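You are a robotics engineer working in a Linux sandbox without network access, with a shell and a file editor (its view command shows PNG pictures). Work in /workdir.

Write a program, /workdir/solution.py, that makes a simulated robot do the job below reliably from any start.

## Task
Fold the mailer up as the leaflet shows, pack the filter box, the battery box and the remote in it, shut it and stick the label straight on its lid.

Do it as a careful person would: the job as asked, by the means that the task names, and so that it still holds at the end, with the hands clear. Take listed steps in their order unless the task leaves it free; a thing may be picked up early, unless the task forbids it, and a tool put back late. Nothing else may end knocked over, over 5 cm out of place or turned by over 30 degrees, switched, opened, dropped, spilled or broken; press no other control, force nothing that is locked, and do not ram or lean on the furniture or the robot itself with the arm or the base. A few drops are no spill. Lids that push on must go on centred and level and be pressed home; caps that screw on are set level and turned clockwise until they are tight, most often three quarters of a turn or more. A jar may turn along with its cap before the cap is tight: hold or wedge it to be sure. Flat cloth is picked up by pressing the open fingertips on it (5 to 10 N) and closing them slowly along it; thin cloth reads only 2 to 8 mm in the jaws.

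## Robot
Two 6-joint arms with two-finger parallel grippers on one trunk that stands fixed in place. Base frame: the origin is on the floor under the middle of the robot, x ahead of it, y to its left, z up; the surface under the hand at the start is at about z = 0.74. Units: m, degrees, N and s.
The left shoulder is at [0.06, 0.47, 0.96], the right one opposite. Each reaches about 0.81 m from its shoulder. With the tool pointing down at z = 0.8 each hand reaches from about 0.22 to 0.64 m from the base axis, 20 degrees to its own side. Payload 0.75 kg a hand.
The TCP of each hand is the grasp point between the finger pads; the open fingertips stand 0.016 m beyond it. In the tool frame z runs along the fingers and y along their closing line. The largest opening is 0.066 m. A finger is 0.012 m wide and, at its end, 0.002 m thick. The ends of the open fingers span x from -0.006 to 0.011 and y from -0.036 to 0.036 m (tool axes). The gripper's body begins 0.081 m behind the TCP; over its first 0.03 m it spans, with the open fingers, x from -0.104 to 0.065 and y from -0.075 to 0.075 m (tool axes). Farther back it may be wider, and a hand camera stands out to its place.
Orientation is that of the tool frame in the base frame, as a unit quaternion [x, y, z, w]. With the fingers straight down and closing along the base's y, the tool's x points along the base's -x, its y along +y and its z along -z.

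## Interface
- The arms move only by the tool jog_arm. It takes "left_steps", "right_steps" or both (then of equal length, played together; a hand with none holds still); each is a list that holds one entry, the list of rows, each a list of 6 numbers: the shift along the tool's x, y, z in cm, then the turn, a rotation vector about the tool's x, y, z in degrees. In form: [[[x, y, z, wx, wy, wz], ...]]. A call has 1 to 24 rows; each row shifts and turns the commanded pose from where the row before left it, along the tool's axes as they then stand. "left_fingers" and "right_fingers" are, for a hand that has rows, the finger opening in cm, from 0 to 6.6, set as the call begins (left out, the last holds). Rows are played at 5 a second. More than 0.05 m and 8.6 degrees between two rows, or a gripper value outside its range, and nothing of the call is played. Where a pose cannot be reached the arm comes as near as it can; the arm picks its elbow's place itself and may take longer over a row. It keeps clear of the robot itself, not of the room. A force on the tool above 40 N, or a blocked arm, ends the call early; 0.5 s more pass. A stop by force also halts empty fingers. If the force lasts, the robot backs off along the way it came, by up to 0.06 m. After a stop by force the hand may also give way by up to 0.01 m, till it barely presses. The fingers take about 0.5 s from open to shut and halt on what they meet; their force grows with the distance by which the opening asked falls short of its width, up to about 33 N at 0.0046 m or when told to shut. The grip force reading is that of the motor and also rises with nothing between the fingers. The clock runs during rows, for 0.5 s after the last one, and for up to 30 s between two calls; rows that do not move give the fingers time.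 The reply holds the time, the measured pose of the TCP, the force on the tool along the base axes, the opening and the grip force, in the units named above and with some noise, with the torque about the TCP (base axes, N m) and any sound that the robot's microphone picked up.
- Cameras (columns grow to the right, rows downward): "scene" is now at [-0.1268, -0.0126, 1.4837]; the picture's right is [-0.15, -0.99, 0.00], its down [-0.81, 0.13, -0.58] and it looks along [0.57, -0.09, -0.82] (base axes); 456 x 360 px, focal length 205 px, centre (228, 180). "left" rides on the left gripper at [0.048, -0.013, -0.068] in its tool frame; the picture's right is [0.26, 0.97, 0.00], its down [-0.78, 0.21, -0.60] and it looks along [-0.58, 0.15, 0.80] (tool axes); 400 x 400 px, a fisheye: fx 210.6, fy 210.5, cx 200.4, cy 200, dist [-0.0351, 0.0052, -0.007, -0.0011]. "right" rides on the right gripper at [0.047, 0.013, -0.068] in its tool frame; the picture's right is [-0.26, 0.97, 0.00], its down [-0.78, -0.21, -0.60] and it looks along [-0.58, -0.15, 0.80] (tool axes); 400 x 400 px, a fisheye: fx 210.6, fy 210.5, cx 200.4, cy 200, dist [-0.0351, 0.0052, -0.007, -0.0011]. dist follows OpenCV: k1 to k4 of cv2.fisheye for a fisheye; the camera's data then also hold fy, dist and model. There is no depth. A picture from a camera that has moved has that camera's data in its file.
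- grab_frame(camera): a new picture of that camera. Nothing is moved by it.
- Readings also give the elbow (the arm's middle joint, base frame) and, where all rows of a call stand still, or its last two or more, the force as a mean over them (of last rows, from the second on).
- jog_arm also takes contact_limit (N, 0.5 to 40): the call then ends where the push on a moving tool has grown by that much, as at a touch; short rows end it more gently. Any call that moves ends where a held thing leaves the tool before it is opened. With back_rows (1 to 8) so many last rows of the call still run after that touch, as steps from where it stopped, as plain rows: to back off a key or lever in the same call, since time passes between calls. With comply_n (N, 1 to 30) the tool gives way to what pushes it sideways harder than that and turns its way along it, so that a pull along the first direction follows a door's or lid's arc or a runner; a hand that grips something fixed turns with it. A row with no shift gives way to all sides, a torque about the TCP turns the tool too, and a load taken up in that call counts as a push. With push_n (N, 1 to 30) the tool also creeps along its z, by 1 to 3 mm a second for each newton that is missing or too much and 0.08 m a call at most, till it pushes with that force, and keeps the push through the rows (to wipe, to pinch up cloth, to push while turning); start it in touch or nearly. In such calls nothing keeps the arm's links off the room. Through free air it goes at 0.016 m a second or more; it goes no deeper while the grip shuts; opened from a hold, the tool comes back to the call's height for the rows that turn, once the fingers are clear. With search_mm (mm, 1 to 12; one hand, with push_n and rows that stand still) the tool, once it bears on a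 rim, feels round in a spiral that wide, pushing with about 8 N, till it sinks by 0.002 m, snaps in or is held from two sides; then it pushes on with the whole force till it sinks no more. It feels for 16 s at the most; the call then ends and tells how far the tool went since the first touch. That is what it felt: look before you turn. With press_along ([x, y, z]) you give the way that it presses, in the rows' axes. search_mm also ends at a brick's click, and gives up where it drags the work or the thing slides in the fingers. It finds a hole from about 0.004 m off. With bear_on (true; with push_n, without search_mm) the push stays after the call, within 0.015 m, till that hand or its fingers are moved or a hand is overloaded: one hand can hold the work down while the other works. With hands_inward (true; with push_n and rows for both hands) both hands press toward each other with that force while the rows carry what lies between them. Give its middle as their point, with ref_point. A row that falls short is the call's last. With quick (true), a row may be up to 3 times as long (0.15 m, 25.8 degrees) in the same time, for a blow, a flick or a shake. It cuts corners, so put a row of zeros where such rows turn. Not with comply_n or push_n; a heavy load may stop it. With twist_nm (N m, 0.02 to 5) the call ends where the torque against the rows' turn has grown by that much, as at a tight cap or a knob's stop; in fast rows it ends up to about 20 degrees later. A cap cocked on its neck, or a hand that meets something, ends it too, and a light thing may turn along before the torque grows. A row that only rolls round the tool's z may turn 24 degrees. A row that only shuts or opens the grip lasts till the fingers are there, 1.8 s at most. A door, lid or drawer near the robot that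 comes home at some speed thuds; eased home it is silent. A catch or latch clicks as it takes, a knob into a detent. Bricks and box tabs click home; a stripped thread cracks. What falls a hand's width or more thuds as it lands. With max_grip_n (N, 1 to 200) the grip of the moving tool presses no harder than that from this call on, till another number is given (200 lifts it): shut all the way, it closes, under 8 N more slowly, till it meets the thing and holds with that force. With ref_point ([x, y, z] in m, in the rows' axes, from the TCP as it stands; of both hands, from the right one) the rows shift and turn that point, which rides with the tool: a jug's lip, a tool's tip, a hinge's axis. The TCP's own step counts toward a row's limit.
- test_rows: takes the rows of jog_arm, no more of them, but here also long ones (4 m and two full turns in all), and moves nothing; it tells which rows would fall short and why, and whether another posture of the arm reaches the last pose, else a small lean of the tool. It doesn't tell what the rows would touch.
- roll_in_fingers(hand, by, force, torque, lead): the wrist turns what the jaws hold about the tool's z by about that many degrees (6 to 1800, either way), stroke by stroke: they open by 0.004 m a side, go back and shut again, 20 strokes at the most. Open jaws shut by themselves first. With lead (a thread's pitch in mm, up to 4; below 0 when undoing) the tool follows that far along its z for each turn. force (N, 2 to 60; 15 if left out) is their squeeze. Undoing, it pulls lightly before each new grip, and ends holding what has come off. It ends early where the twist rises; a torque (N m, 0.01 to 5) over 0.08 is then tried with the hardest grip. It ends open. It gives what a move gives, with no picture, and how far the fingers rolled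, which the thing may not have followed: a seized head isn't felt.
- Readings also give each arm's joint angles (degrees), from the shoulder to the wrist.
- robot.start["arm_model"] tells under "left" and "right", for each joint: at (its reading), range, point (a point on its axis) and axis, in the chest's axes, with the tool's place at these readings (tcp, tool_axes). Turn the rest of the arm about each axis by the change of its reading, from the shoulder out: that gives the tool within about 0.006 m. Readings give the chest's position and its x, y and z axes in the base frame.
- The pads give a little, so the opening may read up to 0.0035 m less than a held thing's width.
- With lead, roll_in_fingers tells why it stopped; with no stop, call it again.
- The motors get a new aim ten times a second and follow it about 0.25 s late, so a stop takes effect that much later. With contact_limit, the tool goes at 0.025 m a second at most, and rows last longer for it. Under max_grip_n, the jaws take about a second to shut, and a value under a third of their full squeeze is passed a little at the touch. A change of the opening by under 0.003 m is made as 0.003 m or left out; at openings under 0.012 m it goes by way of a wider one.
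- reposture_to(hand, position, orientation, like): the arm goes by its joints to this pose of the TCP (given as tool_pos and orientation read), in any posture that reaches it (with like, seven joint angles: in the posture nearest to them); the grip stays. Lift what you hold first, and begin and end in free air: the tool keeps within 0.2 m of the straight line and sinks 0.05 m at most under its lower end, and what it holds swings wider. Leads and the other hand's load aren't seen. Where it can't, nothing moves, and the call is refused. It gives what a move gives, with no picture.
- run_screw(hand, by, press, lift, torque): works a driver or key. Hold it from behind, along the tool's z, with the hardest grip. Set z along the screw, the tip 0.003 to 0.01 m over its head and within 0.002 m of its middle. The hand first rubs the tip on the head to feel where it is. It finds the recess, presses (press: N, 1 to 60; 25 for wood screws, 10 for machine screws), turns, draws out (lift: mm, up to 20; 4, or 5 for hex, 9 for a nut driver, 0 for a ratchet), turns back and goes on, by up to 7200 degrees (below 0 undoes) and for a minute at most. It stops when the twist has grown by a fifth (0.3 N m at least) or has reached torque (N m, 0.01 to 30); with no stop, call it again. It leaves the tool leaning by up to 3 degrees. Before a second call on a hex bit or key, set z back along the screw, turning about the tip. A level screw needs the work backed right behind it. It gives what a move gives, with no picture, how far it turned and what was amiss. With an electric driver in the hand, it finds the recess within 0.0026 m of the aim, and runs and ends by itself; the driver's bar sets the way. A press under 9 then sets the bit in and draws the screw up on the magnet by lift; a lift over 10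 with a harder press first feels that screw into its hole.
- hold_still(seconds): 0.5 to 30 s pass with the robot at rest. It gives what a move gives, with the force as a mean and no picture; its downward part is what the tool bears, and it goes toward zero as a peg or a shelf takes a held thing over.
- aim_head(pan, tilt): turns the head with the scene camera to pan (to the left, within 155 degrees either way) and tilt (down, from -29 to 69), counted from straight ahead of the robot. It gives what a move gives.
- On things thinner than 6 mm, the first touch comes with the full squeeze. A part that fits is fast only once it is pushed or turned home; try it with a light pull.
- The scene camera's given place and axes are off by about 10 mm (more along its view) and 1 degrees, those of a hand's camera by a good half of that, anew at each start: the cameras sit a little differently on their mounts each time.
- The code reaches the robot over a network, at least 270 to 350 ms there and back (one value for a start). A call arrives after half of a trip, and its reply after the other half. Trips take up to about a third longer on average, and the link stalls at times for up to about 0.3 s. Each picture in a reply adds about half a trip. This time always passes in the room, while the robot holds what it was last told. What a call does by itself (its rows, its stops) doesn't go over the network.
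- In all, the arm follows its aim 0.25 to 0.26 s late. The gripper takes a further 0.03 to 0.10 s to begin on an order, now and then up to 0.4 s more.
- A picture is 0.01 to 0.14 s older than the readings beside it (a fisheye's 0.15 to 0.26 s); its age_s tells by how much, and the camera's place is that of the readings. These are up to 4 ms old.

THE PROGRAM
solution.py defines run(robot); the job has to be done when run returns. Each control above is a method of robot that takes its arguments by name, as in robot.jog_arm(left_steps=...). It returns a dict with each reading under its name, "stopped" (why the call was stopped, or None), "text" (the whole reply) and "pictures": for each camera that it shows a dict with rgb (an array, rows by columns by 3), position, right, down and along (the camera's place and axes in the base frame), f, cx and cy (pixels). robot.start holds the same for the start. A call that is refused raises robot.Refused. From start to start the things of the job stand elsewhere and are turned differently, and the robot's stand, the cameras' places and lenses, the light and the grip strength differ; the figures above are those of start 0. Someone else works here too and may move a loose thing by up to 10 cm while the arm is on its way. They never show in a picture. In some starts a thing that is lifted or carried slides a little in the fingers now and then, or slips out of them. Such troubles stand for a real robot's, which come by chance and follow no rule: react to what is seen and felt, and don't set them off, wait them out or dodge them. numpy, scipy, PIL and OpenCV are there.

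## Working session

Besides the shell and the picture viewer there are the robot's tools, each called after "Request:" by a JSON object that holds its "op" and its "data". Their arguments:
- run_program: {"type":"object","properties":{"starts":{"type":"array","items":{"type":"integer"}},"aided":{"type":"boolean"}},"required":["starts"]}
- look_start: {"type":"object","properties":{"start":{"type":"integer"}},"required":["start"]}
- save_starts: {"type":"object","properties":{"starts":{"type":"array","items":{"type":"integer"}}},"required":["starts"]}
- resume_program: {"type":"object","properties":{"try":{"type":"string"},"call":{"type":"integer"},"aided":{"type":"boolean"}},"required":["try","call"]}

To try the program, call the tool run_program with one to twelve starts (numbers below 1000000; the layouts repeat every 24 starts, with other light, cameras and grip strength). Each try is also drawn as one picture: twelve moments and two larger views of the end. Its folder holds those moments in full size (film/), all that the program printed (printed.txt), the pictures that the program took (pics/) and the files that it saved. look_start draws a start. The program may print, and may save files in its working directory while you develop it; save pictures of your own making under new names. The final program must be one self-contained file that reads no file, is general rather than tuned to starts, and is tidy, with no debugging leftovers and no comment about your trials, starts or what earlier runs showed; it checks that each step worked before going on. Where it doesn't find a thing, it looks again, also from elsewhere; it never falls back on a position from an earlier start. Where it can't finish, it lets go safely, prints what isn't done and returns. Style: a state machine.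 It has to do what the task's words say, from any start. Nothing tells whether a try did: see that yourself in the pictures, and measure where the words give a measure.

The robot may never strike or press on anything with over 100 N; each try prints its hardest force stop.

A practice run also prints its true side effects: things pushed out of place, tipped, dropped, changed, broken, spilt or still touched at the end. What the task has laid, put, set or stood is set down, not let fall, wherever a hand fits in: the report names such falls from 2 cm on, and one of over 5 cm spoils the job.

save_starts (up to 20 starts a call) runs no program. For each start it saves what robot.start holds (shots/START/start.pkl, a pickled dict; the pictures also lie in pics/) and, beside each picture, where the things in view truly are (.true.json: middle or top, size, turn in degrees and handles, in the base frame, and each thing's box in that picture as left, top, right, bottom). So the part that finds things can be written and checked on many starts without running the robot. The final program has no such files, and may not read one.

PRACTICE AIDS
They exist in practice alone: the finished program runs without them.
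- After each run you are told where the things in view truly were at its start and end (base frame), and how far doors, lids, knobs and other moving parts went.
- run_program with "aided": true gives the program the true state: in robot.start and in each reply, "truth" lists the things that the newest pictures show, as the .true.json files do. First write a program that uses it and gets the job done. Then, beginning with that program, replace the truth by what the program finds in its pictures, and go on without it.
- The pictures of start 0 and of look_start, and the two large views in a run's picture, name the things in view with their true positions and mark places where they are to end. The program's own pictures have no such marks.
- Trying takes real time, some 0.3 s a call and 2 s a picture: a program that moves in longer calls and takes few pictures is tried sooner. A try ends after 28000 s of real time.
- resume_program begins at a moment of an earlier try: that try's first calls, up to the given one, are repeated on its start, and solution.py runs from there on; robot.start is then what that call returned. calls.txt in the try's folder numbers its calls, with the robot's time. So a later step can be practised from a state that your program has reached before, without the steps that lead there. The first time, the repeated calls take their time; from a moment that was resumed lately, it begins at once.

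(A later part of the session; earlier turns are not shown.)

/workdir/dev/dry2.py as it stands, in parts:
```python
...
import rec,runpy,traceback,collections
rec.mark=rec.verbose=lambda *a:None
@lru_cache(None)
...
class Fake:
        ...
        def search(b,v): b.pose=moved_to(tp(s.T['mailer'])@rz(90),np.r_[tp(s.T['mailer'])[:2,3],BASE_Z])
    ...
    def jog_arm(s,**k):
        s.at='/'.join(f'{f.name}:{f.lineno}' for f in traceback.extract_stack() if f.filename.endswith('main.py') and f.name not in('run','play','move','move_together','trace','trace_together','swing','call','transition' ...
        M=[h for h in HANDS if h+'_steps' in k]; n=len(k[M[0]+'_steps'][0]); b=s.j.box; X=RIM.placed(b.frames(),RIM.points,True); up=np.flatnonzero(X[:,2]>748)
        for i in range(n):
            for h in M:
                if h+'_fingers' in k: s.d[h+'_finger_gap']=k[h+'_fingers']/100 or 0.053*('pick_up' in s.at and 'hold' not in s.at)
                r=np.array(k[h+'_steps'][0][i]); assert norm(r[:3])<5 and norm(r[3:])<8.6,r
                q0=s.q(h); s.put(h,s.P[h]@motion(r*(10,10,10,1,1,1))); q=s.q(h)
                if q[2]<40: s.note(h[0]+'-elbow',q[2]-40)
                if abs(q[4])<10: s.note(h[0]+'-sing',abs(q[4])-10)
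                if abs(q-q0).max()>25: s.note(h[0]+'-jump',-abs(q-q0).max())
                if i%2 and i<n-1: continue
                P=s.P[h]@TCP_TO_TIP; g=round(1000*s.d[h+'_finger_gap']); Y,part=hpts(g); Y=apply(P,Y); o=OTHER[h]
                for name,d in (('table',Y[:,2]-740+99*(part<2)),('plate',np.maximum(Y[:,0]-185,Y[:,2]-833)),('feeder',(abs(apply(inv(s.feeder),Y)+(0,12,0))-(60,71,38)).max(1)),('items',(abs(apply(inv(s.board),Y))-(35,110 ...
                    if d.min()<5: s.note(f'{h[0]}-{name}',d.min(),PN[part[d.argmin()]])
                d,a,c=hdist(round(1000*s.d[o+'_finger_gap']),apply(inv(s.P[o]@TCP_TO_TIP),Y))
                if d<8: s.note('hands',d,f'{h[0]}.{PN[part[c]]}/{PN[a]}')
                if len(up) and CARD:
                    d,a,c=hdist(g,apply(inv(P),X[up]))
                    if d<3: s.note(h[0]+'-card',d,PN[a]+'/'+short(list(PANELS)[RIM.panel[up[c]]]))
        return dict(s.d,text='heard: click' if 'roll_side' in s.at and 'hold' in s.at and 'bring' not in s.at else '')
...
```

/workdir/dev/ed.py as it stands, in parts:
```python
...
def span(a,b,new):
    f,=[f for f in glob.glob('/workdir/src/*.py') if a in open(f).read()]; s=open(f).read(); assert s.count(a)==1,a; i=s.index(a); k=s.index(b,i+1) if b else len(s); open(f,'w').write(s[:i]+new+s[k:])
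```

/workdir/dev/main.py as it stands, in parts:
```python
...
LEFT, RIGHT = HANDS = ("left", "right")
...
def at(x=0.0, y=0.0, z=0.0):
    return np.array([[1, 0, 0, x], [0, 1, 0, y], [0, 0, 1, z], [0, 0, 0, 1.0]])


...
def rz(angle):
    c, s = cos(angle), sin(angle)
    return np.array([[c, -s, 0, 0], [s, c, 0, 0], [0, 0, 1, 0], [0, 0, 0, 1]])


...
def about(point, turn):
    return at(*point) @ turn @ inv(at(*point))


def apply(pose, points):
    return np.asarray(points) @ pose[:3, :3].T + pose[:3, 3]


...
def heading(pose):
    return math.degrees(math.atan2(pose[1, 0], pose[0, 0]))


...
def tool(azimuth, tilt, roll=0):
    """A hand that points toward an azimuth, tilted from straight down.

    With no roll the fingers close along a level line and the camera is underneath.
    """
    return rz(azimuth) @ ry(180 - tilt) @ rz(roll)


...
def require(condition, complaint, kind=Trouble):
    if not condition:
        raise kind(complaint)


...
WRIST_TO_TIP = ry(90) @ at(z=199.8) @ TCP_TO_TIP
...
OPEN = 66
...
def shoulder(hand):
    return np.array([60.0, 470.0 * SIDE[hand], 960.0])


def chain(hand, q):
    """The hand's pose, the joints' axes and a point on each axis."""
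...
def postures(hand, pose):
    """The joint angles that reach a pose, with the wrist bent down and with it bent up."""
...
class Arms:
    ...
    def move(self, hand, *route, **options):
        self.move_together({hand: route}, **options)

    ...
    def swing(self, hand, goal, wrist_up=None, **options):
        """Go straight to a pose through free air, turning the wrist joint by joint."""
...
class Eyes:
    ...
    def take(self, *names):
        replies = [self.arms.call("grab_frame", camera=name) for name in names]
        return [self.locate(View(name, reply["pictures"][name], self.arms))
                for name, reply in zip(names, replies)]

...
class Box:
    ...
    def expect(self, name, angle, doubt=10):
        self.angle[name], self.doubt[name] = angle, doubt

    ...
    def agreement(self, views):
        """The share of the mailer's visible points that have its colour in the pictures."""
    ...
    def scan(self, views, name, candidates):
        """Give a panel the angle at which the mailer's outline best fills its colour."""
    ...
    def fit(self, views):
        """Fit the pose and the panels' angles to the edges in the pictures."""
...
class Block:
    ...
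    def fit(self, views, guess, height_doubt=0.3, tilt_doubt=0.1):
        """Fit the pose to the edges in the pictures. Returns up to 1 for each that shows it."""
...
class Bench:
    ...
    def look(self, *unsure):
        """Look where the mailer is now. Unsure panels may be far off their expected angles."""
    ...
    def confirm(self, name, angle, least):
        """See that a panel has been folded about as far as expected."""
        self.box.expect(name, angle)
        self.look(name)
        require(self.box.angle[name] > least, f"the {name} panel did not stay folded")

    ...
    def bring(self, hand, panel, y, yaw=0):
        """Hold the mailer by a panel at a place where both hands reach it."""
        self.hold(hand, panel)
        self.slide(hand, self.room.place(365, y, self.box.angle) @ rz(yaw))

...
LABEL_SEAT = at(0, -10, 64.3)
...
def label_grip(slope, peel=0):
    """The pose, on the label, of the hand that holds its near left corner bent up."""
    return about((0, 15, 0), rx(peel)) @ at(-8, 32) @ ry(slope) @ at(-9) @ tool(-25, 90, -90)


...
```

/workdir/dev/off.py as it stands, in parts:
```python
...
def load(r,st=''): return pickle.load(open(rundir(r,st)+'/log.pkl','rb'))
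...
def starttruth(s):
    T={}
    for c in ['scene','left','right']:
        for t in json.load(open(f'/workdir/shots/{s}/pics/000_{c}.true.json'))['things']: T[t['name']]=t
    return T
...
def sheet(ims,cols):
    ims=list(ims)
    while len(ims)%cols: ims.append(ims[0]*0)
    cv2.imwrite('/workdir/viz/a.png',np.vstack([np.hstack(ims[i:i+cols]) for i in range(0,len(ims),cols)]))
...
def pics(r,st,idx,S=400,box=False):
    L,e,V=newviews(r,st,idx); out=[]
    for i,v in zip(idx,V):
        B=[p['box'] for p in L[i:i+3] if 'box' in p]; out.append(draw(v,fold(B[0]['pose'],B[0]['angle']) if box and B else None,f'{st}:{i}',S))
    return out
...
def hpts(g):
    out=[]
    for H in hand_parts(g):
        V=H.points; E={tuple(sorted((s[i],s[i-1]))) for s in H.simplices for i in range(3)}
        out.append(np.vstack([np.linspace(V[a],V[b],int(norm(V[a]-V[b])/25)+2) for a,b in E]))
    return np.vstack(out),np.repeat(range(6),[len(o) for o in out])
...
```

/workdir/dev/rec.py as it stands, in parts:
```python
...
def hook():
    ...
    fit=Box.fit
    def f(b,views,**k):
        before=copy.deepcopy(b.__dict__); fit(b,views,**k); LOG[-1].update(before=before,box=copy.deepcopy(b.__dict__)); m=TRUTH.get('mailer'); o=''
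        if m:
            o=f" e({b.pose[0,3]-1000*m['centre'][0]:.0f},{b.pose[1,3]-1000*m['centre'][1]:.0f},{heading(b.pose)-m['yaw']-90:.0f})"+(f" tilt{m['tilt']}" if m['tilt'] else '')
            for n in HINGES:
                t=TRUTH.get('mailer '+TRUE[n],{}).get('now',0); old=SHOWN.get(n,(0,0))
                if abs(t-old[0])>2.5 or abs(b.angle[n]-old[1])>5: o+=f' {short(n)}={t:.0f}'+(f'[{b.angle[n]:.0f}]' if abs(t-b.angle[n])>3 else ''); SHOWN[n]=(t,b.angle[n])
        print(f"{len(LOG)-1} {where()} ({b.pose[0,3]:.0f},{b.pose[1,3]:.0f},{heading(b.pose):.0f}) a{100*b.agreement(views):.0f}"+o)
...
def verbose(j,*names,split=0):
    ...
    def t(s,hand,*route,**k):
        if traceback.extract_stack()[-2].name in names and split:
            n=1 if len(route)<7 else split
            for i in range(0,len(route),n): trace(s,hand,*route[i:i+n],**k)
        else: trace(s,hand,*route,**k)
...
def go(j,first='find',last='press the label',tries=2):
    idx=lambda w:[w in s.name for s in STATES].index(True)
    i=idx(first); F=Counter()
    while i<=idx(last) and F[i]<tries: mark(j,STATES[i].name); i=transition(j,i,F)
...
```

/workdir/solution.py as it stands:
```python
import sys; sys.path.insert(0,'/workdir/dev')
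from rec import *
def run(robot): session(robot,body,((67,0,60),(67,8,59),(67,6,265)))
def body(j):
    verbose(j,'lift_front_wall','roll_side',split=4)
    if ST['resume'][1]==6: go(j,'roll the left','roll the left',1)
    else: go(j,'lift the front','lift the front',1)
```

```bash
cd /workdir; dev/py <<'E'
L=load(67,6); st=L[277]['state']; q=np.delete(st['right_joint angles'],2); print(q); P,ax,pts=chain(RIGHT,q); print(pts[3]-shoulder(RIGHT),norm(pts[3]-shoulder(RIGHT)))
st=L[275]['state']; q=np.delete(st['right_joint angles'],2); print(q); P,ax,pts=chain(RIGHT,q); print(pts[3]-shoulder(RIGHT),norm(pts[3]-shoulder(RIGHT)))
def lg(slope,az,peel=0): return about((0, 15, 0), rx(peel)) @ at(-8, 32) @ ry(slope) @ at(-9) @ tool(az, 90, -90)
for s in (0,1,6,8,9,11,10,21,23):
    T=starttruth(s); t=T['label']; P=at(*(1000*np.array(t['centre'])))@rz(t['yaw']+90)
    o=f"{s} {P[:2,3].round()} {heading(P):.0f}"
    for sl,az in((60,-25),(66,-25),(60,-35),(65,-32),(65,-38),(60,-45)):
        X=P@at(-12,0,-10)@lg(sl,az); q=postures(RIGHT,X)[0]; w=(X@inv(WRIST_TO_TIP))[:3,3]-shoulder(RIGHT)
        o+=f" | {norm(w):.0f} w{q[4]:.0f},{q[3]:.0f}"
    print(o)
for az in (-25,-32,-38):
  for y,yaw in((0,15),(-30,15),(-30,25),(-50,15),(-30,35)):
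    B=at(365,y,BASE_Z)@rz(yaw)@LABEL_SEAT
    print(az,y,yaw,[postures(RIGHT,B@X@lg(45,az))[0].round() for X in (at(47-47*cos(45),0,47*sin(45)),at(-28))])
E
```

```text
[ 37.  -16.  163.2 -66.7  39.9  -0.3]
[109.48  82.5   52.57] 146.8180505077476
[ 38.5 -25.9 158.4 -52.7  48.  -18.1]
[112.49  89.48  93.15] 171.28497477818445
0 [ 371. -388.] 36 | 180 w27,-103 | 200 w26,-82 | 192 w41,-94 | 203 w36,-85 | 211 w43,-83 | 213 w52,-86
1 [ 379. -392.] 27 | 205 w31,-88 | 225 w31,-72 | 224 w44,-81 | 232 w40,-74 | 243 w47,-73 | 247 w55,-76
6 [ 323. -501.] 10 | 143 w34,-89 | 162 w32,-74 | 164 w45,-80 | 170 w41,-74 | 183 w48,-72 | 190 w55,-73
8 [ 322. -478.] 9 | 158 w37,-80 | 176 w36,-68 | 182 w48,-72 | 187 w44,-67 | 201 w50,-65 | 210 w57,-66
9 [ 328. -378.] 18 | 209 w41,-68 | 225 w41,-58 | 236 w52,-62 | 239 w49,-58 | 255 w55,-56 | 266 w62,-58
11 [ 311. -388.] 34 | 144 w34,-88 | 163 w33,-73 | 166 w46,-79 | 172 w41,-73 | 185 w48,-71 | 193 w55,-72
10 [ 375. -331.] -32 | 417 w72,-33 | 422 w72,-28 | 450 w84,-31 | 444 w80,-28 | 463 w87,-27 | 481 w95,-29
21 [ 323. -404.] -35 | 336 w65,-35 | 341 w64,-30 | 369 w75,-32 | 363 w71,-29 | 381 w77,-28 | 400 w85,-29
23 [ 402. -360.] 37 | 219 w26,-98 | 239 w26,-77 | 231 w40,-91 | 241 w35,-82 | 249 w43,-81 | 250 w51,-85
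-25 0 15 [array([ 75.,  55.,  54., -51.,  81.,  -6.]), array([ 79.,  54.,  63., -51.,  78.,   3.])]
-25 -30 15 [array([ 75.,  49.,  67., -52.,  76.,  -1.]), array([ 79.,  49.,  75., -52.,  74.,   7.])]
-25 -30 25 [array([ 75.,  43.,  78., -57.,  66.,  -1.]), array([ 79.,  43.,  87., -58.,  64.,   8.])]
-25 -50 15 [array([ 74.,  45.,  74., -53.,  73.,   2.]), array([ 78.,  45.,  81., -53.,  72.,  10.])]
-25 -30 35 [array([ 75.,  38.,  88., -62.,  56.,  -1.]), array([ 78.,  37.,  98., -66.,  55.,  10.])]
-32 0 15 [array([ 76.,  64.,  38., -51.,  92., -11.]), array([ 79.,  61.,  51., -50.,  89.,  -1.])]
-32 -30 15 [array([ 75.,  55.,  56., -52.,  86.,  -4.]), array([ 79.,  54.,  65., -51.,  84.,   4.])]
-32 -30 25 [array([ 76.,  48.,  70., -56.,  75.,  -4.]), array([ 79.,  47.,  79., -56.,  73.,   5.])]
-32 -50 15 [array([ 74.,  51.,  65., -52.,  83.,  -1.]), array([ 78.,  51.,  73., -52.,  81.,   7.])]
-32 -30 35 [array([ 76.,  42.,  82., -61.,  65.,  -3.]), array([ 79.,  42.,  91., -63.,  63.,   7.])]
-38 0 15 [array([ 76.,  75.,  18., -54., 104., -18.]), array([ 79.,  69.,  37., -51.,  99.,  -6.])]
-38 -30 15 [array([ 75.,  62.,  45., -52.,  95.,  -8.]), array([ 79.,  60.,  55., -51.,  92.,   1.])]
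-38 -30 25 [array([ 76.,  53.,  62., -56.,  83.,  -6.]), array([ 80.,  52.,  72., -55.,  81.,   3.])]
-38 -50 15 [array([ 75.,  56.,  56., -52.,  91.,  -4.]), array([ 78.,  56.,  64., -51.,  89.,   4.])]
-38 -30 35 [array([ 77.,  47.,  75., -60.,  73.,  -4.]), array([ 80.,  46.,  85., -61.,  71.,   5.])]
```

```bash
cd /workdir
dev/ed <<'E'
sub("tool(-25, 90, -90)","tool(-38, 90, -90)")
sub("grip = label_grip(60)","grip = label_grip(62)")
sub("label.pose @ at(z=30) @ grip @ at(z=-40))","label.pose @ at(-5, 17, 60) @ grip)")
sub("self.arms.move(RIGHT, under @ at(z=-25), under,","self.arms.move(RIGHT, at(z=22) @ under, under,")
sub('self.bring(LEFT, "lid", 0, 15)','self.bring(LEFT, "lid", -30, 25)',2)
sub('''tool(90, 75), 38, 25, 56, 8, squeeze=14)}
        self.box.expect("right wing", 156)''','''tool(90, 75), 38, 25, 56, 8)}
        self.box.expect("right wing", 172)''')
sub('''            self.box.expect(f"{side} wing", 92)
        for side in HANDS:
            self.confirm(f"{side} wing", 92, 80)''','''            self.box.expect(f"{side} wing", 97)
        for side in HANDS:
            self.confirm(f"{side} wing", 97, 80)''')
sub('self.confirm("tuck", 68, 45)','self.confirm("tuck", 60, 35)')
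sub('''        seat = self.box.pose @ LABEL_SEAT
        seen = self.label.fit(self.look(), seat)''','''        views = self.look()
        seat = self.box.pose @ LABEL_SEAT
        seen = self.label.fit(views, seat)''')
span('''        for name in unsure:
            self.box.scan''','''        require(self.box.agreement(views) > 0.72''','''        self.box.fit(views, unsure)
        if self.box.agreement(views) < 0.9:
            elsewhere.search(views, 48)
            elsewhere.fit(views, unsure)
            if elsewhere.agreement(views) > self.box.agreement(views) + 0.04:
                self.box = elsewhere
        if unsure:
            self.box.fit(views, unsure)
''')
sub('''    def scan(self, views, name, candidates):''','''    def scan(self, views, name):''')
sub('''max([self.angle[name], *candidates], key=score)''','''max([self.angle[name], *range(-12, 127, 6)], key=score)''')
sub('''    def fit(self, views):
        """Fit the pose and the panels' angles to the edges in the pictures."""
''','''    def fit(self, views, unsure):
        """Fit the pose and the panels' angles to the edges in the pictures."""
        for name in unsure:
            self.scan(views, name)
''')
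E
sed -i 's/def f(b,views,\*\*k):/def f(b,views,unsure=(),**k):/; s/fit(b,views,\*\*k); LOG/fit(b,views,unsure,**k); LOG/' dev/rec.py; grep -n "unsure" dev/rec.py | cut -c1-120
dev/mr <<'E'
go(j)
E
time python dev/dry2.py '[0,6,8,10,11,12,21,23]'; cat dev/fittest.py
```

```text
23:    def f(b,views,unsure=(),**k):
24:        before=copy.deepcopy(b.__dict__); fit(b,views,unsure,**k); LOG[-1].update(before=before,box=copy.deepcopy(b._
fold_front_wall:1355/press:1171 l-table -1 rail @8 x8
fold_tuck:1576/sweep:1228/approach:1119 r-turned -4 [ 33.  46.  38.  35.  87. 100.] @8 x8
fold_tuck:1576/sweep:1228/approach:1119 r-elbow -3  @0 x8
fold_tuck:1576/sweep:1228/approach:1122 r-turned -4 [ 33.  46.  38.  35.  87. 100.] @8 x8
fold_tuck:1576/sweep:1228/approach:1122 r-elbow -3  @0 x8
fold_tuck:1576/sweep:1229 r-elbow -3  @0 x8
shut_lid:1611 r-sing -3  @0 x8
peel_label:1632 r-feeder -6 f+ @6 x8
peel_label:1633 r-feeder 3 f+ @6 x8
lay_label:1659 hands 6 l.rail/rail @0 x8
lay_label:1662 r-plate 0 rail @0 x8
lay_label:1663 r-plate 1 rail @0 x8
fold_front_wall:1364/withdraw:1128 l-table 2 rail @8 [6, 8]
fold_back_wall:1384 l-turned -5 [  22.   12.  116. -117.  -65.  168.] @8 [6, 8]
fold_back_wall:1390 l-turned -4 [  22.   18.  110. -120.  -67.  168.] @6 [6, 8]
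fold_back_wall:1392 l-turned -8 [  37.   52.   78. -106.  -51.  168.] @8 [6, 8, 11, 21, 23]
fold_back_wall:1393/pinch:1166/fingers:386 l-turned -8 [  37.   52.   78. -106.  -51.  168.] @8 [6, 8, 11, 21, 23]
fold_back_wall:1394 l-turned -7 [  38.   52.   79. -107.  -48.  168.] @8 [6, 8]
peel_label:1632 r-plate -17 brk @11 [6, 8, 11, 12]
raise_side:1438 l-sing 0  @8 [8]
raise_side:1441/withdraw:1128 l-sing 0  @8 [8]
pick_up:1522 l-elbow -1  @10 [10]
pick_up:1524 l-elbow -1  @10 [10]
pick_up:1533 l-elbow -1  @10 [10]
pack:1554 l-elbow -1  @10 [10]
square_blank:1305 r-feeder 4 rail @11 [11]
square_blank:1307 r-feeder 4 rail @11 [11]
peel_label:1633 r-plate -13 brk @11 [11]
peel_label:1635 r-plate -6 brk @11 [11]
square_blank:1305 r-sing 0  @12 [12]
fold_back_wall:1392 l-items 5 f+ @12 [12, 21]
fold_ear:1414/sweep:1228/approach:1122 l-items 3 cam @21 [21]
fold_ear:1414/sweep:1229 l-items 2 cam @21 [21]
"""refit all looks of a run with the current code; pose errors about the start's median"""
import sys; sys.path.insert(0,'/workdir/dev')
from off import *
def test(run,starts,tag=''):
    allE=[]; A=[]
    for st in starts:
        L,e,_=newviews(run,st,[]); E=[]; I=[]
        for i,p in enumerate(L):
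            if 'box' in p and i>33 and not p['truth']['mailer']['tilt'] and close_to(p['before']['pose'],p['box']['pose'],25,10):
                b=Box(); b.__dict__=copy.deepcopy(p['before']); b.fit([view(e,q) for q in L[i-2:i+1]]); m=p['truth']['mailer']
                E.append([*(b.pose[:2,3]-1000*np.array(m['centre'][:2])),heading(b.pose)-m['yaw']-90]); I.append(i)
                A.append([b.angle[n]-p['truth'].get('mailer '+TRUE[n],{}).get('now',0) for n in('front','back','lid','tuck')])
        E=np.array(E); E-=np.median(E,0); ok=norm(E,axis=1)<25; allE+=list(E[ok])
        print(tag,st,[(i,x.round().astype(int).tolist()) for i,x in zip(I,E) if 4<norm(x)<25],flush=True)
    print(tag,'rms',np.sqrt(np.mean(np.square(allE),0)),'angles',np.mean(np.abs(A),0),flush=True)
if __name__=='__main__':
    orig=main.match_card; src=open('/workdir/dev/main.py').read(); f=src[src.index('def match_card'):src.index('def finger_outline')]
    test(65,(0,5,8,18),'base')
    for k in (120,250):
        exec(f.replace("- targets, across)",f"- targets, across)*np.minimum(distances[chosen]/{k},1)"),main.__dict__); test(65,(0,5,8,18),f'w{k}')
    exec(f.replace("usable = unhidden &","usable = (distances>60) & unhidden &"),main.__dict__); test(65,(0,5,8,18),'far60')
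real	0m59.492s
user	0m56.713s
sys	0m0.226s
```

```bash
cd /workdir; dev/py <<'E'
def tp(t,dz=0): return at(*(1000*np.array(t['centre'])+(0,0,dz)))@rz(t['yaw'])
def lg(slope,az,roll=-90,peel=0): return about((0, 15, 0), rx(peel)) @ at(-8, 32) @ ry(slope) @ at(-9) @ tool(az, 90, roll)
print(starttruth(6).get('label feeder'),starttruth(6)['label'])
for sl,az,roll in((60,-25,-90),(66,-25,-90),(70,-25,-90),(68,-28,-90),(66,-30,-90),(70,-30,-90),(62,-38,-90),(62,-38,90),(60,-25,90)):
  o=f'{sl} {az} {roll}'
  for s in (0,4,6,8,11,12):
    T=starttruth(s); t=T['label']; P=tp(t)@rz(90); F=tp(t,-38)@at(y=48)
    X=P@at(-12,0,-10)@lg(sl,az,roll); q=postures(RIGHT,X)[0]; w=(X@inv(WRIST_TO_TIP))[:3,3]-shoulder(RIGHT); Y=apply(X,hpts(30)[0])
    o+=f" | {s}: {norm(w):.0f} p{np.maximum(Y[:,0]-185,Y[:,2]-833).min():.0f} f{(abs(apply(inv(F),Y))-(60,59,38)).max(1).min():.0f} r{q[5]:.0f}"
  print(o)
sheet(pics(67,2,[206,208,210,212],400)+pics(67,6,[273,274,275,277],400),4)
E
```

```text
None {'name': 'label', 'centre': [0.323, -0.501, 0.815], 'size': [0.09, 0.07, 0.0], 'yaw': -80.0, 'tilt': 0, 'foot_top_z': [0.815, 0.816], 'box': [28, 164, 62, 203]}
60 -25 -90 | 0: 180 p19 f3 r17 | 4: 279 p7 f3 r19 | 6: 143 p7 f3 r21 | 8: 158 p7 f3 r20 | 11: 144 p7 f3 r20 | 12: 265 p7 f3 r13
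66 -25 -90 | 0: 200 p26 f2 r-6 | 4: 288 p18 f2 r9 | 6: 162 p18 f2 r1 | 8: 176 p18 f2 r2 | 11: 163 p13 f2 r1 | 12: 279 p18 f2 r0
70 -25 -90 | 0: 214 p28 f1 r-19 | 4: 294 p25 f1 r2 | 6: 175 p25 f1 r-11 | 8: 188 p25 f1 r-9 | 11: 177 p16 f1 r-10 | 12: 289 p25 f1 r-7
68 -28 -90 | 0: 208 p23 f1 r-9 | 4: 300 p18 f1 r6 | 6: 173 p18 f1 r-1 | 8: 187 p18 f1 r-1 | 11: 174 p7 f1 r-1 | 12: 292 p18 f1 r-3
66 -30 -90 | 0: 204 p17 f2 r-1 | 4: 304 p13 f2 r9 | 6: 170 p13 f2 r6 | 8: 185 p13 f2 r6 | 11: 172 p0 f2 r6 | 12: 293 p13 f2 r1
70 -30 -90 | 0: 217 p19 f1 r-12 | 4: 309 p20 f1 r3 | 6: 182 p20 f1 r-5 | 8: 197 p20 f1 r-4 | 11: 184 p3 f1 r-4 | 12: 302 p20 f1 r-6
62 -38 -90 | 0: 203 p7 f2 r15 | 4: 324 p8 f2 r14 | 6: 176 p0 f2 r20 | 8: 194 p1 f2 r18 | 11: 178 p-22 f2 r19 | 12: 308 p-4 f2 r9
62 -38 90 | 0: 200 p14 f2 r-166 | 4: 319 p10 f2 r-166 | 6: 172 p-1 f2 r-161 | 8: 190 p-0 f2 r-163 | 11: 174 p-1 f2 r-161 | 12: 303 p-1 f2 r-171
60 -25 90 | 0: 178 p21 f3 r-164 | 4: 274 p9 f3 r-161 | 6: 140 p9 f3 r-161 | 8: 154 p9 f3 r-162 | 11: 141 p9 f3 r-161 | 12: 261 p9 f3 r-168
```

View /workdir/viz/a.png

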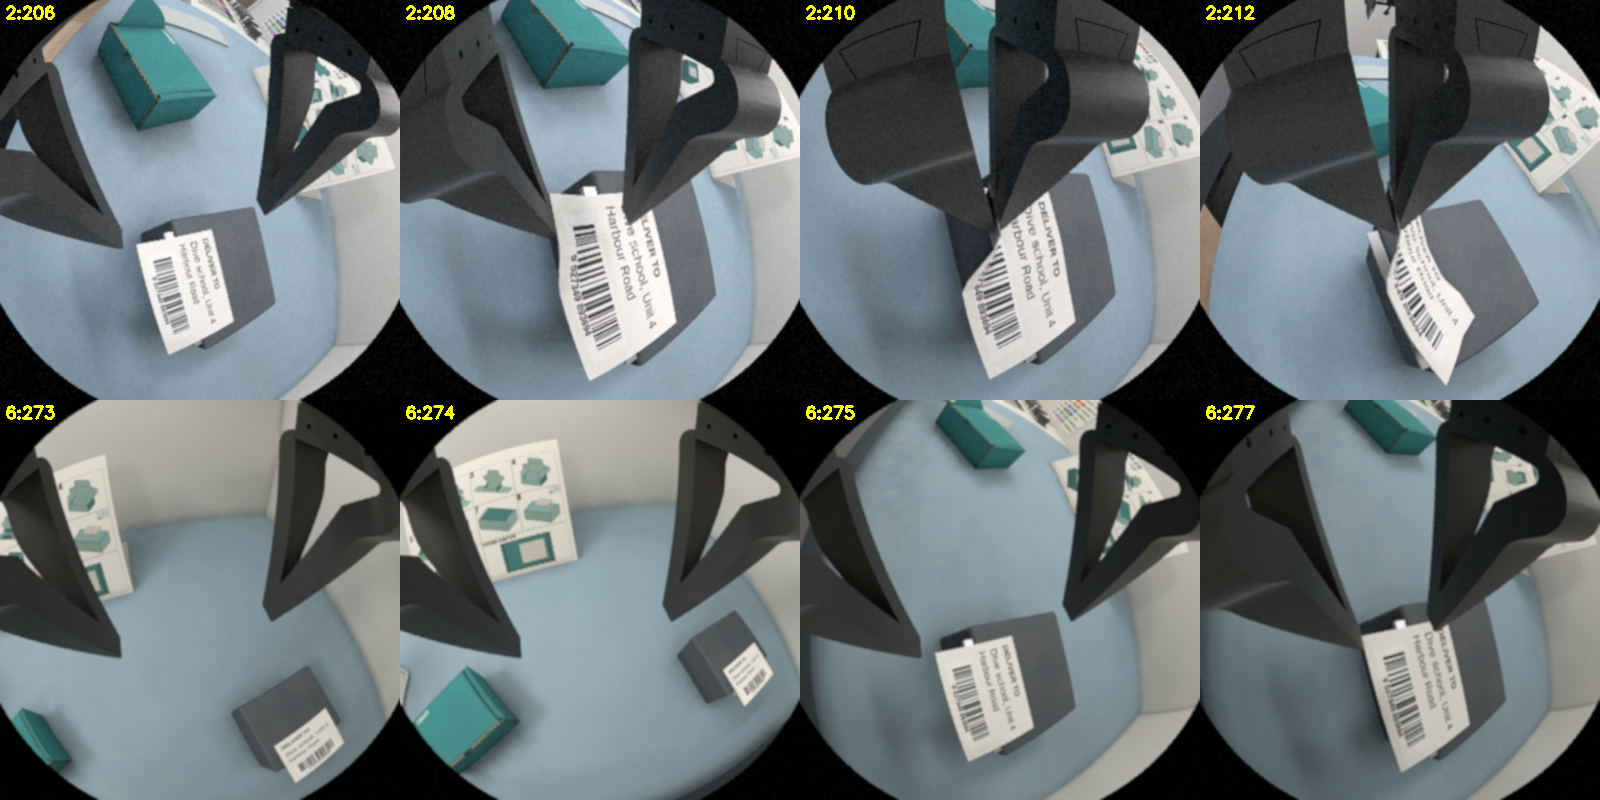

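```bash
cd /workdir
dev/ed <<'E'
sub("tool(-38, 90, -90)","tool(-25, 90, -90)")
sub("grip = label_grip(62)","grip = label_grip(67)")
sub("label.pose @ at(-5, 17, 60) @ grip)","label.pose @ at(-15, 17, 60) @ grip)")
sub('self.bring(LEFT, "lid", -30, 25)','self.bring(LEFT, "lid", 0, 15)',2)
sub("under = label.pose @ at(-12, 0, -10) @ grip","under = label.pose @ at(-11, 0, -11) @ grip")
sub("under, label.pose @ at(z=-3) @ grip, step=6, gap=30)","under, label.pose @ at(3, 0, -2) @ grip, step=4, gap=36)")
E
dev/mr <<'E'
verbose(j,'peel_label',split=1)
go(j,'find','find')
go(j,'peel','peel',1)
E
python dev/dry2.py '[0,6,8,11]'
```

```text
0 [] TypeError("<lambda>() got an unexpected keyword argument 'split'")
6 [] TypeError("<lambda>() got an unexpected keyword argument 'split'")
8 [] TypeError("<lambda>() got an unexpected keyword argument 'split'")
11 [] TypeError("<lambda>() got an unexpected keyword argument 'split'")
```

Request:
{"op": "run_program", "data": {"starts": [6,11,21,23], "aided": true}}

```text
start 6: the program ran to its end; ended at 141 s after 60 calls; force stops 0; side effects: order label is still touched; picture: runs/073_start6/film.png
truly, at the start (base frame, m): mailer middle [0.328, -0.081, 0.741], turned -72.0 degrees; filter box middle [0.369, 0.25, 0.756], turned 72.0 degrees; mailer inside top [0.331, -0.08, 0.743], turned -72.0 degrees; battery box middle [0.293, 0.276, 0.756], turned 78.0 degrees; remote middle [0.441, 0.225, 0.756], turned 65.0 degrees; label middle [0.323, -0.501, 0.815], turned -80.0 degrees; mailer left inner wall middle [0.271, 0.099, 0.741], turned to -0.0 degrees (shut 90.0, open 0.0); mailer left wall top middle [0.281, 0.067, 0.741], turned to -0.0 degrees (shut 90.0, open 0.0); order board middle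 [0.373, 0.248, 0.744], turned 71.0 degrees; mailer left outer wall middle [0.291, 0.034, 0.741], turned to -0.0 degrees (shut 90.0, open 0.0); mailer left back ear middle [0.373, 0.046, 0.741], turned to 0.0 degrees (shut 90.0, open 0.0); mailer front wall middle [0.249, -0.106, 0.741], turned to 0.0 degrees (shut 90.0, open 0.0); mailer left lid wing middle [0.454, 0.064, 0.741], turned to 0.0 degrees (shut 90.0, open 0.0); mailer left front ear middle [0.217, -0.003, 0.741], turned to -0.0 degrees (shut 90.0, open 0.0); mailer right front ear middle [0.282, -0.208, 0.741], turned to -0.0 degrees (shut 90.0, open 0.0); mailer right outer wall middle [0.364, -0.195, 0.741], turned to -0.0 degrees (shut 90.0, open 0.0)
truly, at the end (base frame, m): mailer middle [0.328, -0.081, 0.741], turned -72.0 degrees; filter box middle [0.369, 0.25, 0.756], turned 72.0 degrees; mailer inside top [0.331, -0.08, 0.743], turned -72.0 degrees; battery box middle [0.293, 0.276, 0.756], turned 78.0 degrees; remote middle [0.441, 0.225, 0.756], turned 65.0 degrees; label middle [0.345, -0.496, 0.918], turned -82.0 degrees; label feeder middle [0.37, -0.492, 0.777], turned -80.0 degrees; order board middle [0.373, 0.248, 0.744], turned 71.0 degrees; mailer left lid wing middle [0.454, 0.064, 0.741], turned to 0.0 degrees (shut 90.0, open 0.0); mailer left inner wall middle [0.271, 0.099, 0.741], turned to -0.0 degrees (shut 90.0, open 0.0); mailer left back ear middle [0.373, 0.046, 0.741], turned to 0.0 degrees (shut 90.0, open 0.0); mailer left wall top middle [0.281, 0.067, 0.741], turned to -0.0 degrees (shut 90.0, open 0.0); mailer right inner wall middle [0.385, -0.261, 0.741], turned to -0.0 degrees (shut 90.0, open 0.0); mailer left outer wall middle [0.291, 0.034, 0.741], turned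 to -0.0 degrees (shut 90.0, open 0.0); mailer right front ear middle [0.282, -0.208, 0.741], turned to -0.0 degrees (shut 90.0, open 0.0); mailer right outer wall middle [0.364, -0.195, 0.741], turned to -0.0 degrees (shut 90.0, open 0.0)
truly, parts that move: mailer left inner wall turns from 90 (shut) to 0 (open) degrees: -0 at the start, -0 to -0 on the way, -0 at the end; mailer left wall top turns from 90 (shut) to 0 (open) degrees: -0 at the start, -0 to -0 on the way, -0 at the end; mailer left outer wall turns from 90 (shut) to 0 (open) degrees: -0 at the start, -0 to -0 on the way, -0 at the end; mailer left back ear turns from 90 (shut) to 0 (open) degrees: 0 at the start, 0 to 0 on the way, 0 at the end; mailer front wall turns from 90 (shut) to 0 (open) degrees: 0 at the start, 0 to 0 on the way, 0 at the end; mailer left lid wing turns from 90 (shut) to 0 (open) degrees: 0 at the start, 0 to 0 on the way, 0 at the end; mailer left front ear turns from 90 (shut) to 0 (open) degrees: -0 at the start, -0 to -0 on the way, -0 at the end; mailer right front ear turns from 90 (shut) to 0 (open) degrees: -0 at the start, -0 to -0 on the way, -0 at the end

start 11: the program ran to its end; ended at 149 s after 65 calls; force stops 1, the hardest at 59 N; side effects: none; picture: runs/073_start11/film.png
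truly, at the start (base frame, m): mailer middle [0.331, -0.056, 0.741], turned -89.0 degrees; filter box middle [0.424, 0.338, 0.756], turned 163.0 degrees; mailer inside top [0.335, -0.056, 0.743], turned -89.0 degrees; battery box middle [0.401, 0.262, 0.756], turned 170.0 degrees; remote middle [0.447, 0.412, 0.756], turned 157.0 degrees; label middle [0.311, -0.388, 0.815], turned -56.0 degrees; mailer back wall middle [0.414, -0.054, 0.741], turned to -0.0 degrees (shut 90.0, open 0.0); mailer front wall middle [0.248, -0.058, 0.741], turned to 0.0 degrees (shut 90.0, open 0.0); mailer left outer wall middle [0.328, 0.064, 0.741], turned to -0.0 degrees (shut 90.0, open 0.0); mailer left back ear middle [0.41, 0.053, 0.741], turned to 0.0 degrees (shut 90.0, open 0.0); mailer right outer wall middle [0.334, -0.176, 0.741], turned to -0.0 degrees (shut 90.0, open 0.0); mailer right back ear middle [0.415, -0.162, 0.741], turned to 0.0 degrees (shut 90.0, open 0.0); mailer left front ear middle [0.247, 0.05, 0.741], turned to -0.0 degrees (shut 90.0, open 0.0); mailer lid middle [0.495, -0.052, 0.741], turned to -0.0 degrees (shut 90.0, open 0.0); mailer left wall top middle [0.328, 0.099, 0.741], turned to -0.0 degrees (shut 90.0, open 0.0); mailer right front ear middle [0.252, -0.165, 0.741], turned to -0.0 degrees (shut 90.0, open 0.0)
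truly, at the end (base frame, m): mailer middle [0.331, -0.056, 0.741], turned -89.0 degrees; filter box middle [0.424, 0.338, 0.756], turned 163.0 degrees; mailer inside top [0.335, -0.056, 0.743], turned -89.0 degrees; battery box middle [0.401, 0.262, 0.756], turned 170.0 degrees; remote middle [0.447, 0.412, 0.756], turned 157.0 degrees; label middle [0.312, -0.386, 0.815], turned -57.0 degrees; label feeder middle [0.352, -0.36, 0.777], turned -57.0 degrees; mailer right inner wall middle [0.335, -0.245, 0.741], turned to -0.0 degrees (shut 90.0, open 0.0); mailer left inner wall middle [0.327, 0.133, 0.741], turned to -0.0 degrees (shut 90.0, open 0.0); mailer right wall top middle [0.334, -0.211, 0.741], turned to -0.0 degrees (shut 90.0, open 0.0); mailer left wall top middle [0.328, 0.099, 0.741], turned to -0.0 degrees (shut 90.0, open 0.0); mailer right outer wall middle [0.334, -0.176, 0.741], turned to -0.0 degrees (shut 90.0, open 0.0); mailer left back ear middle [0.41, 0.053, 0.741], turned to 0.0 degrees (shut 90.0, open 0.0); mailer right back ear middle [0.415, -0.162, 0.741], turned to 0.0 degrees (shut 90.0, open 0.0); mailer left outer wall middle [0.328, 0.064, 0.741], turned to -0.0 degrees (shut 90.0, open 0.0); mailer left lid wing middle [0.493, 0.048, 0.741], turned to 0.0 degrees (shut 90.0, open 0.0)
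truly, parts that move: mailer back wall turns from 90 (shut) to 0 (open) degrees: -0 at the start, -0 to -0 on the way, -0 at the end; mailer front wall turns from 90 (shut) to 0 (open) degrees: 0 at the start, 0 to 0 on the way, 0 at the end; mailer left outer wall turns from 90 (shut) to 0 (open) degrees: -0 at the start, -0 to -0 on the way, -0 at the end; mailer left back ear turns from 90 (shut) to 0 (open) degrees: 0 at the start, 0 to 0 on the way, 0 at the end; mailer right outer wall turns from 90 (shut) to 0 (open) degrees: -0 at the start, -0 to -0 on the way, -0 at the end; mailer right back ear turns from 90 (shut) to 0 (open) degrees: 0 at the start, 0 to 0 on the way, 0 at the end; mailer left front ear turns from 90 (shut) to 0 (open) degrees: -0 at the start, -0 to -0 on the way, -0 at the end; mailer lid turns from 90 (shut) to 0 (open) degrees: -0 at the start, -0 to -0 on the way, -0 at the end

start 21: the program ran to its end; ended at 142 s after 60 calls; force stops 0; side effects: order label is still touched; picture: runs/073_start21/film.png
truly, at the start (base frame, m): mailer middle [0.301, -0.033, 0.741], turned -125.0 degrees; filter box middle [0.402, 0.295, 0.756], turned 59.0 degrees; mailer inside top [0.305, -0.035, 0.743], turned -125.0 degrees; battery box middle [0.334, 0.337, 0.756], turned 66.0 degrees; remote middle [0.468, 0.256, 0.756], turned 53.0 degrees; label middle [0.323, -0.404, 0.815], turned -125.0 degrees; mailer back wall middle [0.369, -0.081, 0.741], turned to -0.0 degrees (shut 90.0, open 0.0); mailer left back ear middle [0.43, 0.007, 0.741], turned to 0.0 degrees (shut 90.0, open 0.0); mailer lid middle [0.435, -0.128, 0.741], turned to -0.0 degrees (shut 90.0, open 0.0); mailer right back ear middle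 [0.305, -0.168, 0.741], turned to 0.0 degrees (shut 90.0, open 0.0); mailer left outer wall middle [0.371, 0.065, 0.741], turned to -0.0 degrees (shut 90.0, open 0.0); mailer right outer wall middle [0.232, -0.131, 0.741], turned to -0.0 degrees (shut 90.0, open 0.0); mailer left lid wing middle [0.493, -0.047, 0.741], turned to 0.0 degrees (shut 90.0, open 0.0); mailer front wall middle [0.234, 0.015, 0.741], turned to 0.0 degrees (shut 90.0, open 0.0); mailer right lid wing middle [0.377, -0.21, 0.741], turned to 0.0 degrees (shut 90.0, open 0.0); mailer left front ear middle [0.297, 0.102, 0.741], turned to -0.0 degrees (shut 90.0, open 0.0)
truly, at the end (base frame, m): mailer middle [0.301, -0.033, 0.741], turned -125.0 degrees; filter box middle [0.402, 0.295, 0.756], turned 59.0 degrees; mailer inside top [0.305, -0.035, 0.743], turned -125.0 degrees; battery box middle [0.334, 0.337, 0.756], turned 66.0 degrees; remote middle [0.468, 0.256, 0.756], turned 53.0 degrees; label middle [0.341, -0.417, 0.915], turned -128.0 degrees; label feeder middle [0.363, -0.431, 0.777], turned -125.0 degrees; order board middle [0.406, 0.293, 0.744], turned 59.0 degrees; mailer left inner wall middle [0.411, 0.121, 0.741], turned to -0.0 degrees (shut 90.0, open 0.0); mailer left wall top middle [0.391, 0.093, 0.741], turned to -0.0 degrees (shut 90.0, open 0.0); mailer left front ear middle [0.297, 0.102, 0.741], turned to -0.0 degrees (shut 90.0, open 0.0); mailer left outer wall middle [0.371, 0.065, 0.741], turned to -0.0 degrees (shut 90.0, open 0.0); mailer right lid wing middle [0.377, -0.21, 0.741], turned to 0.0 degrees (shut 90.0, open 0.0); mailer right back ear middle [0.305, -0.168, 0.741], turned to 0.0 degrees (shut 90.0, open 0.0); mailer left back ear middle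 [0.43, 0.007, 0.741], turned to 0.0 degrees (shut 90.0, open 0.0); mailer tuck flap middle [0.499, -0.173, 0.741], turned to -0.0 degrees (shut 90.0, open 0.0)
truly, parts that move: mailer back wall turns from 90 (shut) to 0 (open) degrees: -0 at the start, -0 to -0 on the way, -0 at the end; mailer left back ear turns from 90 (shut) to 0 (open) degrees: 0 at the start, 0 to 0 on the way, 0 at the end; mailer lid turns from 90 (shut) to 0 (open) degrees: -0 at the start, -0 to -0 on the way, -0 at the end; mailer right back ear turns from 90 (shut) to 0 (open) degrees: 0 at the start, 0 to 0 on the way, 0 at the end; mailer left outer wall turns from 90 (shut) to 0 (open) degrees: -0 at the start, -0 to -0 on the way, -0 at the end; mailer right outer wall turns from 90 (shut) to 0 (open) degrees: -0 at the start, -0 to -0 on the way, -0 at the end; mailer left lid wing turns from 90 (shut) to 0 (open) degrees: 0 at the start, 0 to 0 on the way, 0 at the end; mailer front wall turns from 90 (shut) to 0 (open) degrees: 0 at the start, 0 to 0 on the way, 0 at the end

start 23: the program ran to its end; ended at 144 s after 60 calls; force stops 0; side effects: order label is still touched; picture: runs/073_start23/film.png
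truly, at the start (base frame, m): mailer middle [0.343, -0.048, 0.741], turned -112.0 degrees; filter box middle [0.388, 0.356, 0.756], turned 13.0 degrees; mailer inside top [0.347, -0.049, 0.743], turned -112.0 degrees; battery box middle [0.371, 0.434, 0.756], turned 19.0 degrees; remote middle [0.404, 0.281, 0.756], turned 6.0 degrees; label middle [0.402, -0.36, 0.815], turned -53.0 degrees; mailer right outer wall middle [0.297, -0.159, 0.741], turned to -0.0 degrees (shut 90.0, open 0.0); mailer back wall middle [0.42, -0.08, 0.741], turned to -0.0 degrees (shut 90.0, open 0.0); mailer right back ear middle [0.377, -0.178, 0.741], turned to 0.0 degrees (shut 90.0, open 0.0); mailer right wall top middle [0.284, -0.191, 0.741], turned to -0.0 degrees (shut 90.0, open 0.0); mailer front wall middle [0.266, -0.016, 0.741], turned to 0.0 degrees (shut 90.0, open 0.0); mailer right front ear middle [0.226, -0.116, 0.741], turned to -0.0 degrees (shut 90.0, open 0.0); mailer right inner wall middle [0.271, -0.222, 0.741], turned to -0.0 degrees (shut 90.0, open 0.0); mailer lid middle [0.495, -0.111, 0.741], turned to -0.0 degrees (shut 90.0, open 0.0); mailer right lid wing middle [0.456, -0.203, 0.741], turned to 0.0 degrees (shut 90.0, open 0.0); order board middle [0.389, 0.351, 0.744], turned 12.0 degrees
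truly, at the end (base frame, m): mailer middle [0.343, -0.048, 0.741], turned -112.0 degrees; filter box middle [0.388, 0.356, 0.756], turned 13.0 degrees; mailer inside top [0.347, -0.049, 0.743], turned -112.0 degrees; battery box middle [0.371, 0.434, 0.756], turned 19.0 degrees; remote middle [0.404, 0.281, 0.756], turned 6.0 degrees; label middle [0.422, -0.345, 0.914], turned -58.0 degrees; label feeder middle [0.442, -0.329, 0.777], turned -55.0 degrees; mailer left inner wall middle [0.415, 0.127, 0.741], turned to -0.0 degrees (shut 90.0, open 0.0); mailer right lid wing middle [0.456, -0.203, 0.741], turned to 0.0 degrees (shut 90.0, open 0.0); order board middle [0.389, 0.351, 0.744], turned 12.0 degrees; mailer right back ear middle [0.377, -0.178, 0.741], turned to 0.0 degrees (shut 90.0, open 0.0); mailer left wall top middle [0.402, 0.095, 0.741], turned to -0.0 degrees (shut 90.0, open 0.0); mailer right inner wall middle [0.271, -0.222, 0.741], turned to -0.0 degrees (shut 90.0, open 0.0); mailer left outer wall middle [0.389, 0.063, 0.741], turned to -0.0 degrees (shut 90.0, open 0.0); mailer left front ear middle [0.309, 0.083, 0.741], turned to -0.0 degrees (shut 90.0, open 0.0); mailer right outer wall middle [0.297, -0.159, 0.741], turned to -0.0 degrees (shut 90.0, open 0.0)
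truly, parts that move: mailer right outer wall turns from 90 (shut) to 0 (open) degrees: -0 at the start, -0 to -0 on the way, -0 at the end; mailer back wall turns from 90 (shut) to 0 (open) degrees: -0 at the start, -0 to -0 on the way, -0 at the end; mailer right back ear turns from 90 (shut) to 0 (open) degrees: 0 at the start, 0 to 0 on the way, 0 at the end; mailer right wall top turns from 90 (shut) to 0 (open) degrees: -0 at the start, -0 to -0 on the way, -0 at the end; mailer front wall turns from 90 (shut) to 0 (open) degrees: 0 at the start, 0 to 0 on the way, 0 at the end; mailer right front ear turns from 90 (shut) to 0 (open) degrees: -0 at the start, -0 to -0 on the way, -0 at the end; mailer right inner wall turns from 90 (shut) to 0 (open) degrees: -0 at the start, -0 to -0 on the way, -0 at the end; mailer lid turns from 90 (shut) to 0 (open) degrees: -0 at the start, -0 to -0 on the way, -0 at the end
```

```bash
cd /workdir; dev/o 15 | sed 's/box([^)]*)//' | cut -c1-130
```

```text
## 073_start11
== find the blank call 2 t2
== peel the label off call 40 t98
19 peel_label/find/search label q1.48 e[1 1 0] -1 tilt0 moved[-1  4  0  0  0  3]
20 peel_label label q0.78 e[1 1 0] -1 tilt0 moved[0 0 0 0 0 0]
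22  .peel_l:1632 r[ -55 -311 76] d[-4.8 -4.1 -4.3] g37.2 F14  label[ 311 -388 816] -56.0 t0
   ! peel_label stopped in row 2 (right hand): the force on the tool passed its limit at 59 N (the readings are from after the sto
24  .peel_l:1633 r[ -55 -311 79] d[0.1 0.1 0. ] g10.3 F2  label[ 315 -386 824] -57.0 t0
Trying to peel the label off: an arm was stopped: stopped in row 2 (right hand): the force on the tool passed its limit at 59 N (t
27  (335,-57,1) a99 e(4,-1,-0)
== end call 65 t147
## 073_start21
== find the blank call 2 t2
== peel the label off call 40 t99
19 peel_label/find/search label q1.91 e[-4 -3  0] 0 tilt0 moved[ 1 -2  0  0  0  5]
20 peel_label label q0.95 e[-4 -2  0] 0 tilt0 moved[-1  0  0  0  0  0]
22  .peel_l:1632 r[ 224 -257 79] d[-1.6 0.7 -0.9] g36.2 F11  label[ 323 -405 821] -125.0 t0
24  .peel_l:1633 r[ 219 -257 81] d[-2.4 2.2 -0.4] g0.0 F12  label[ 324 -408 827] -125.0 t0
26  .peel_l:1635 r[ 224 -263 122] d[-0. -0.7 -1.4] g0.0 F11  label[ 328 -409 849] -118.0 t41
28  .peel_l:1636 r[ 252 -257 190] d[-1.2 0.9 -1.6] g0.0 F13  label[ 341 -417 915] -128.0 t72
== end call 60 t141
## 073_start23
== find the blank call 2 t2
== peel the label off call 39 t96
19 peel_label/find/search label q1.85 e[ 0 -1  0] -0 tilt0 moved[ 1 -2  0  0  0 -3]
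20 peel_label label q0.91 e[-1  1  0] -0 tilt0 moved[1 2 0 0 0 0]
22  .peel_l:1632 r[ 142 -258 79] d[-1.3 -2.8 -0.7] g36.7 F11  label[ 404 -360 822] -53.0 t0
24  .peel_l:1633 r[ 142 -259 81] d[ 0.2 -1.6 -1.1] g0.0 F9  label[ 408 -356 826] -55.0 t0
26  .peel_l:1635 r[ 146 -260 123] d[ 0.4 -0.9 -1.2] g0.0 F9  label[ 412 -354 848] -47.0 t43
28  .peel_l:1636 r[ 156 -232 191] d[-0.1 -0.2 -1.3] g0.0 F10  label[ 422 -345 914] -58.0 t71
== end call 60 t143
## 073_start6
== find the blank call 2 t2
== peel the label off call 40 t96
19 peel_label/find/search label q1.80 e[ 0 -3  0] -0 tilt0 moved[-2  1  0  0  0  0]
20 peel_label label q0.69 e[ 1 -3  0] -1 tilt0 moved[1 0 0 0 0 0]
22  .peel_l:1632 r[-135 -366 79] d[-0.6 -0.8 -0.8] g36.0 F8  label[ 324 -501 822] -80.0 t0
24  .peel_l:1633 r[-137 -365 82] d[ 0. -0.2 -0.1] g0.3 F13  label[ 327 -500 829] -80.0 t14
26  .peel_l:1635 r[-138 -371 121] d[-1.6 -0.8 -2.3] g0.0 F12  label[ 331 -500 851] -72.0 t45
28  .peel_l:1636 r[-107 -369 190] d[-0.4 0.1 -1.9] g0.0 F10  label[ 345 -496 918] -82.0 t72
== end call 60 t140
```

```bash
cd /workdir
sed -i 's/rec.mark=rec.verbose=lambda \*a:None/rec.mark=rec.verbose=lambda *a,**k:None/' dev/dry2.py
dev/ed <<'E'
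span('''        grip = label_grip(67)''','''        peeling = ((1, 70, 0)''','''
        def lower_finger(x, z, gap=OPEN):
            return label.pose @ at(x, 0, z) @ label_grip(60) @ at(y=-gap / 2)

        self.arms.swing(RIGHT, lower_finger(-25, 45))
        require(label.fit(self.eyes.take(RIGHT), label.pose) > 0.2, "the label has been moved")
        self.way_out[RIGHT] = 40
        self.arms.move(RIGHT, lower_finger(-27, -5), lower_finger(-19.5, -22), lower_finger(-14, -10), step=4)
        for x, z, gap in ((-11, -7, 44), (-8, -4, 22), (0, 0, 0)):
            self.arms.move(RIGHT, *[lower_finger(x, z, gap)] * 3, gap=gap)
''')
E
sed -i 's/(abs(apply(inv(s.feeder),Y)+(0,12,0))-(60,71,38))/(abs(apply(inv(s.feeder),Y)+(0,12*("peel" not in s.at),0))-(60,59+12*("peel" not in s.at),38))/' dev/dry2.py
python dev/dry2.py '[0,4,6,8,11]'; dev/py <<'E'
def tp(t,dz=0): return at(*(1000*np.array(t['centre'])+(0,0,dz)))@rz(t['yaw'])
for s in (0,6,8,11):
    P=tp(starttruth(s)['label'])@rz(90); o=[]
    for x,z,g,b in((-25,45,66,0),(-27,-5,66,0),(-19.5,-22,66,0),(-14,-10,66,0),(-11,-7,44,0),(-8,-4,22,0),(0,0,0,0),(0,0,0,40)):
        w=(P@at(x,0,z)@label_grip(60)@at(0,-g/2,-b)@inv(WRIST_TO_TIP))[:3,3]-shoulder(RIGHT); o.append(f'{norm(w):.0f}/{norm(w[:2]):.0f}')
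    print(s,o)
E
```

```text
peel_label:1636 r-feeder 3 f+ @6 [0, 4, 6, 8, 11]
0 ['215/194', '197/192', '201/199', '208/205', '202/198', '195/192', '193/190', '185/174']
6 ['181/156', '160/154', '163/161', '170/166', '164/160', '157/154', '155/152', '155/142']
8 ['193/170', '173/168', '177/175', '184/180', '177/174', '171/168', '170/167', '172/160']
11 ['182/157', '161/155', '164/162', '172/168', '165/161', '159/155', '157/154', '157/144']
```

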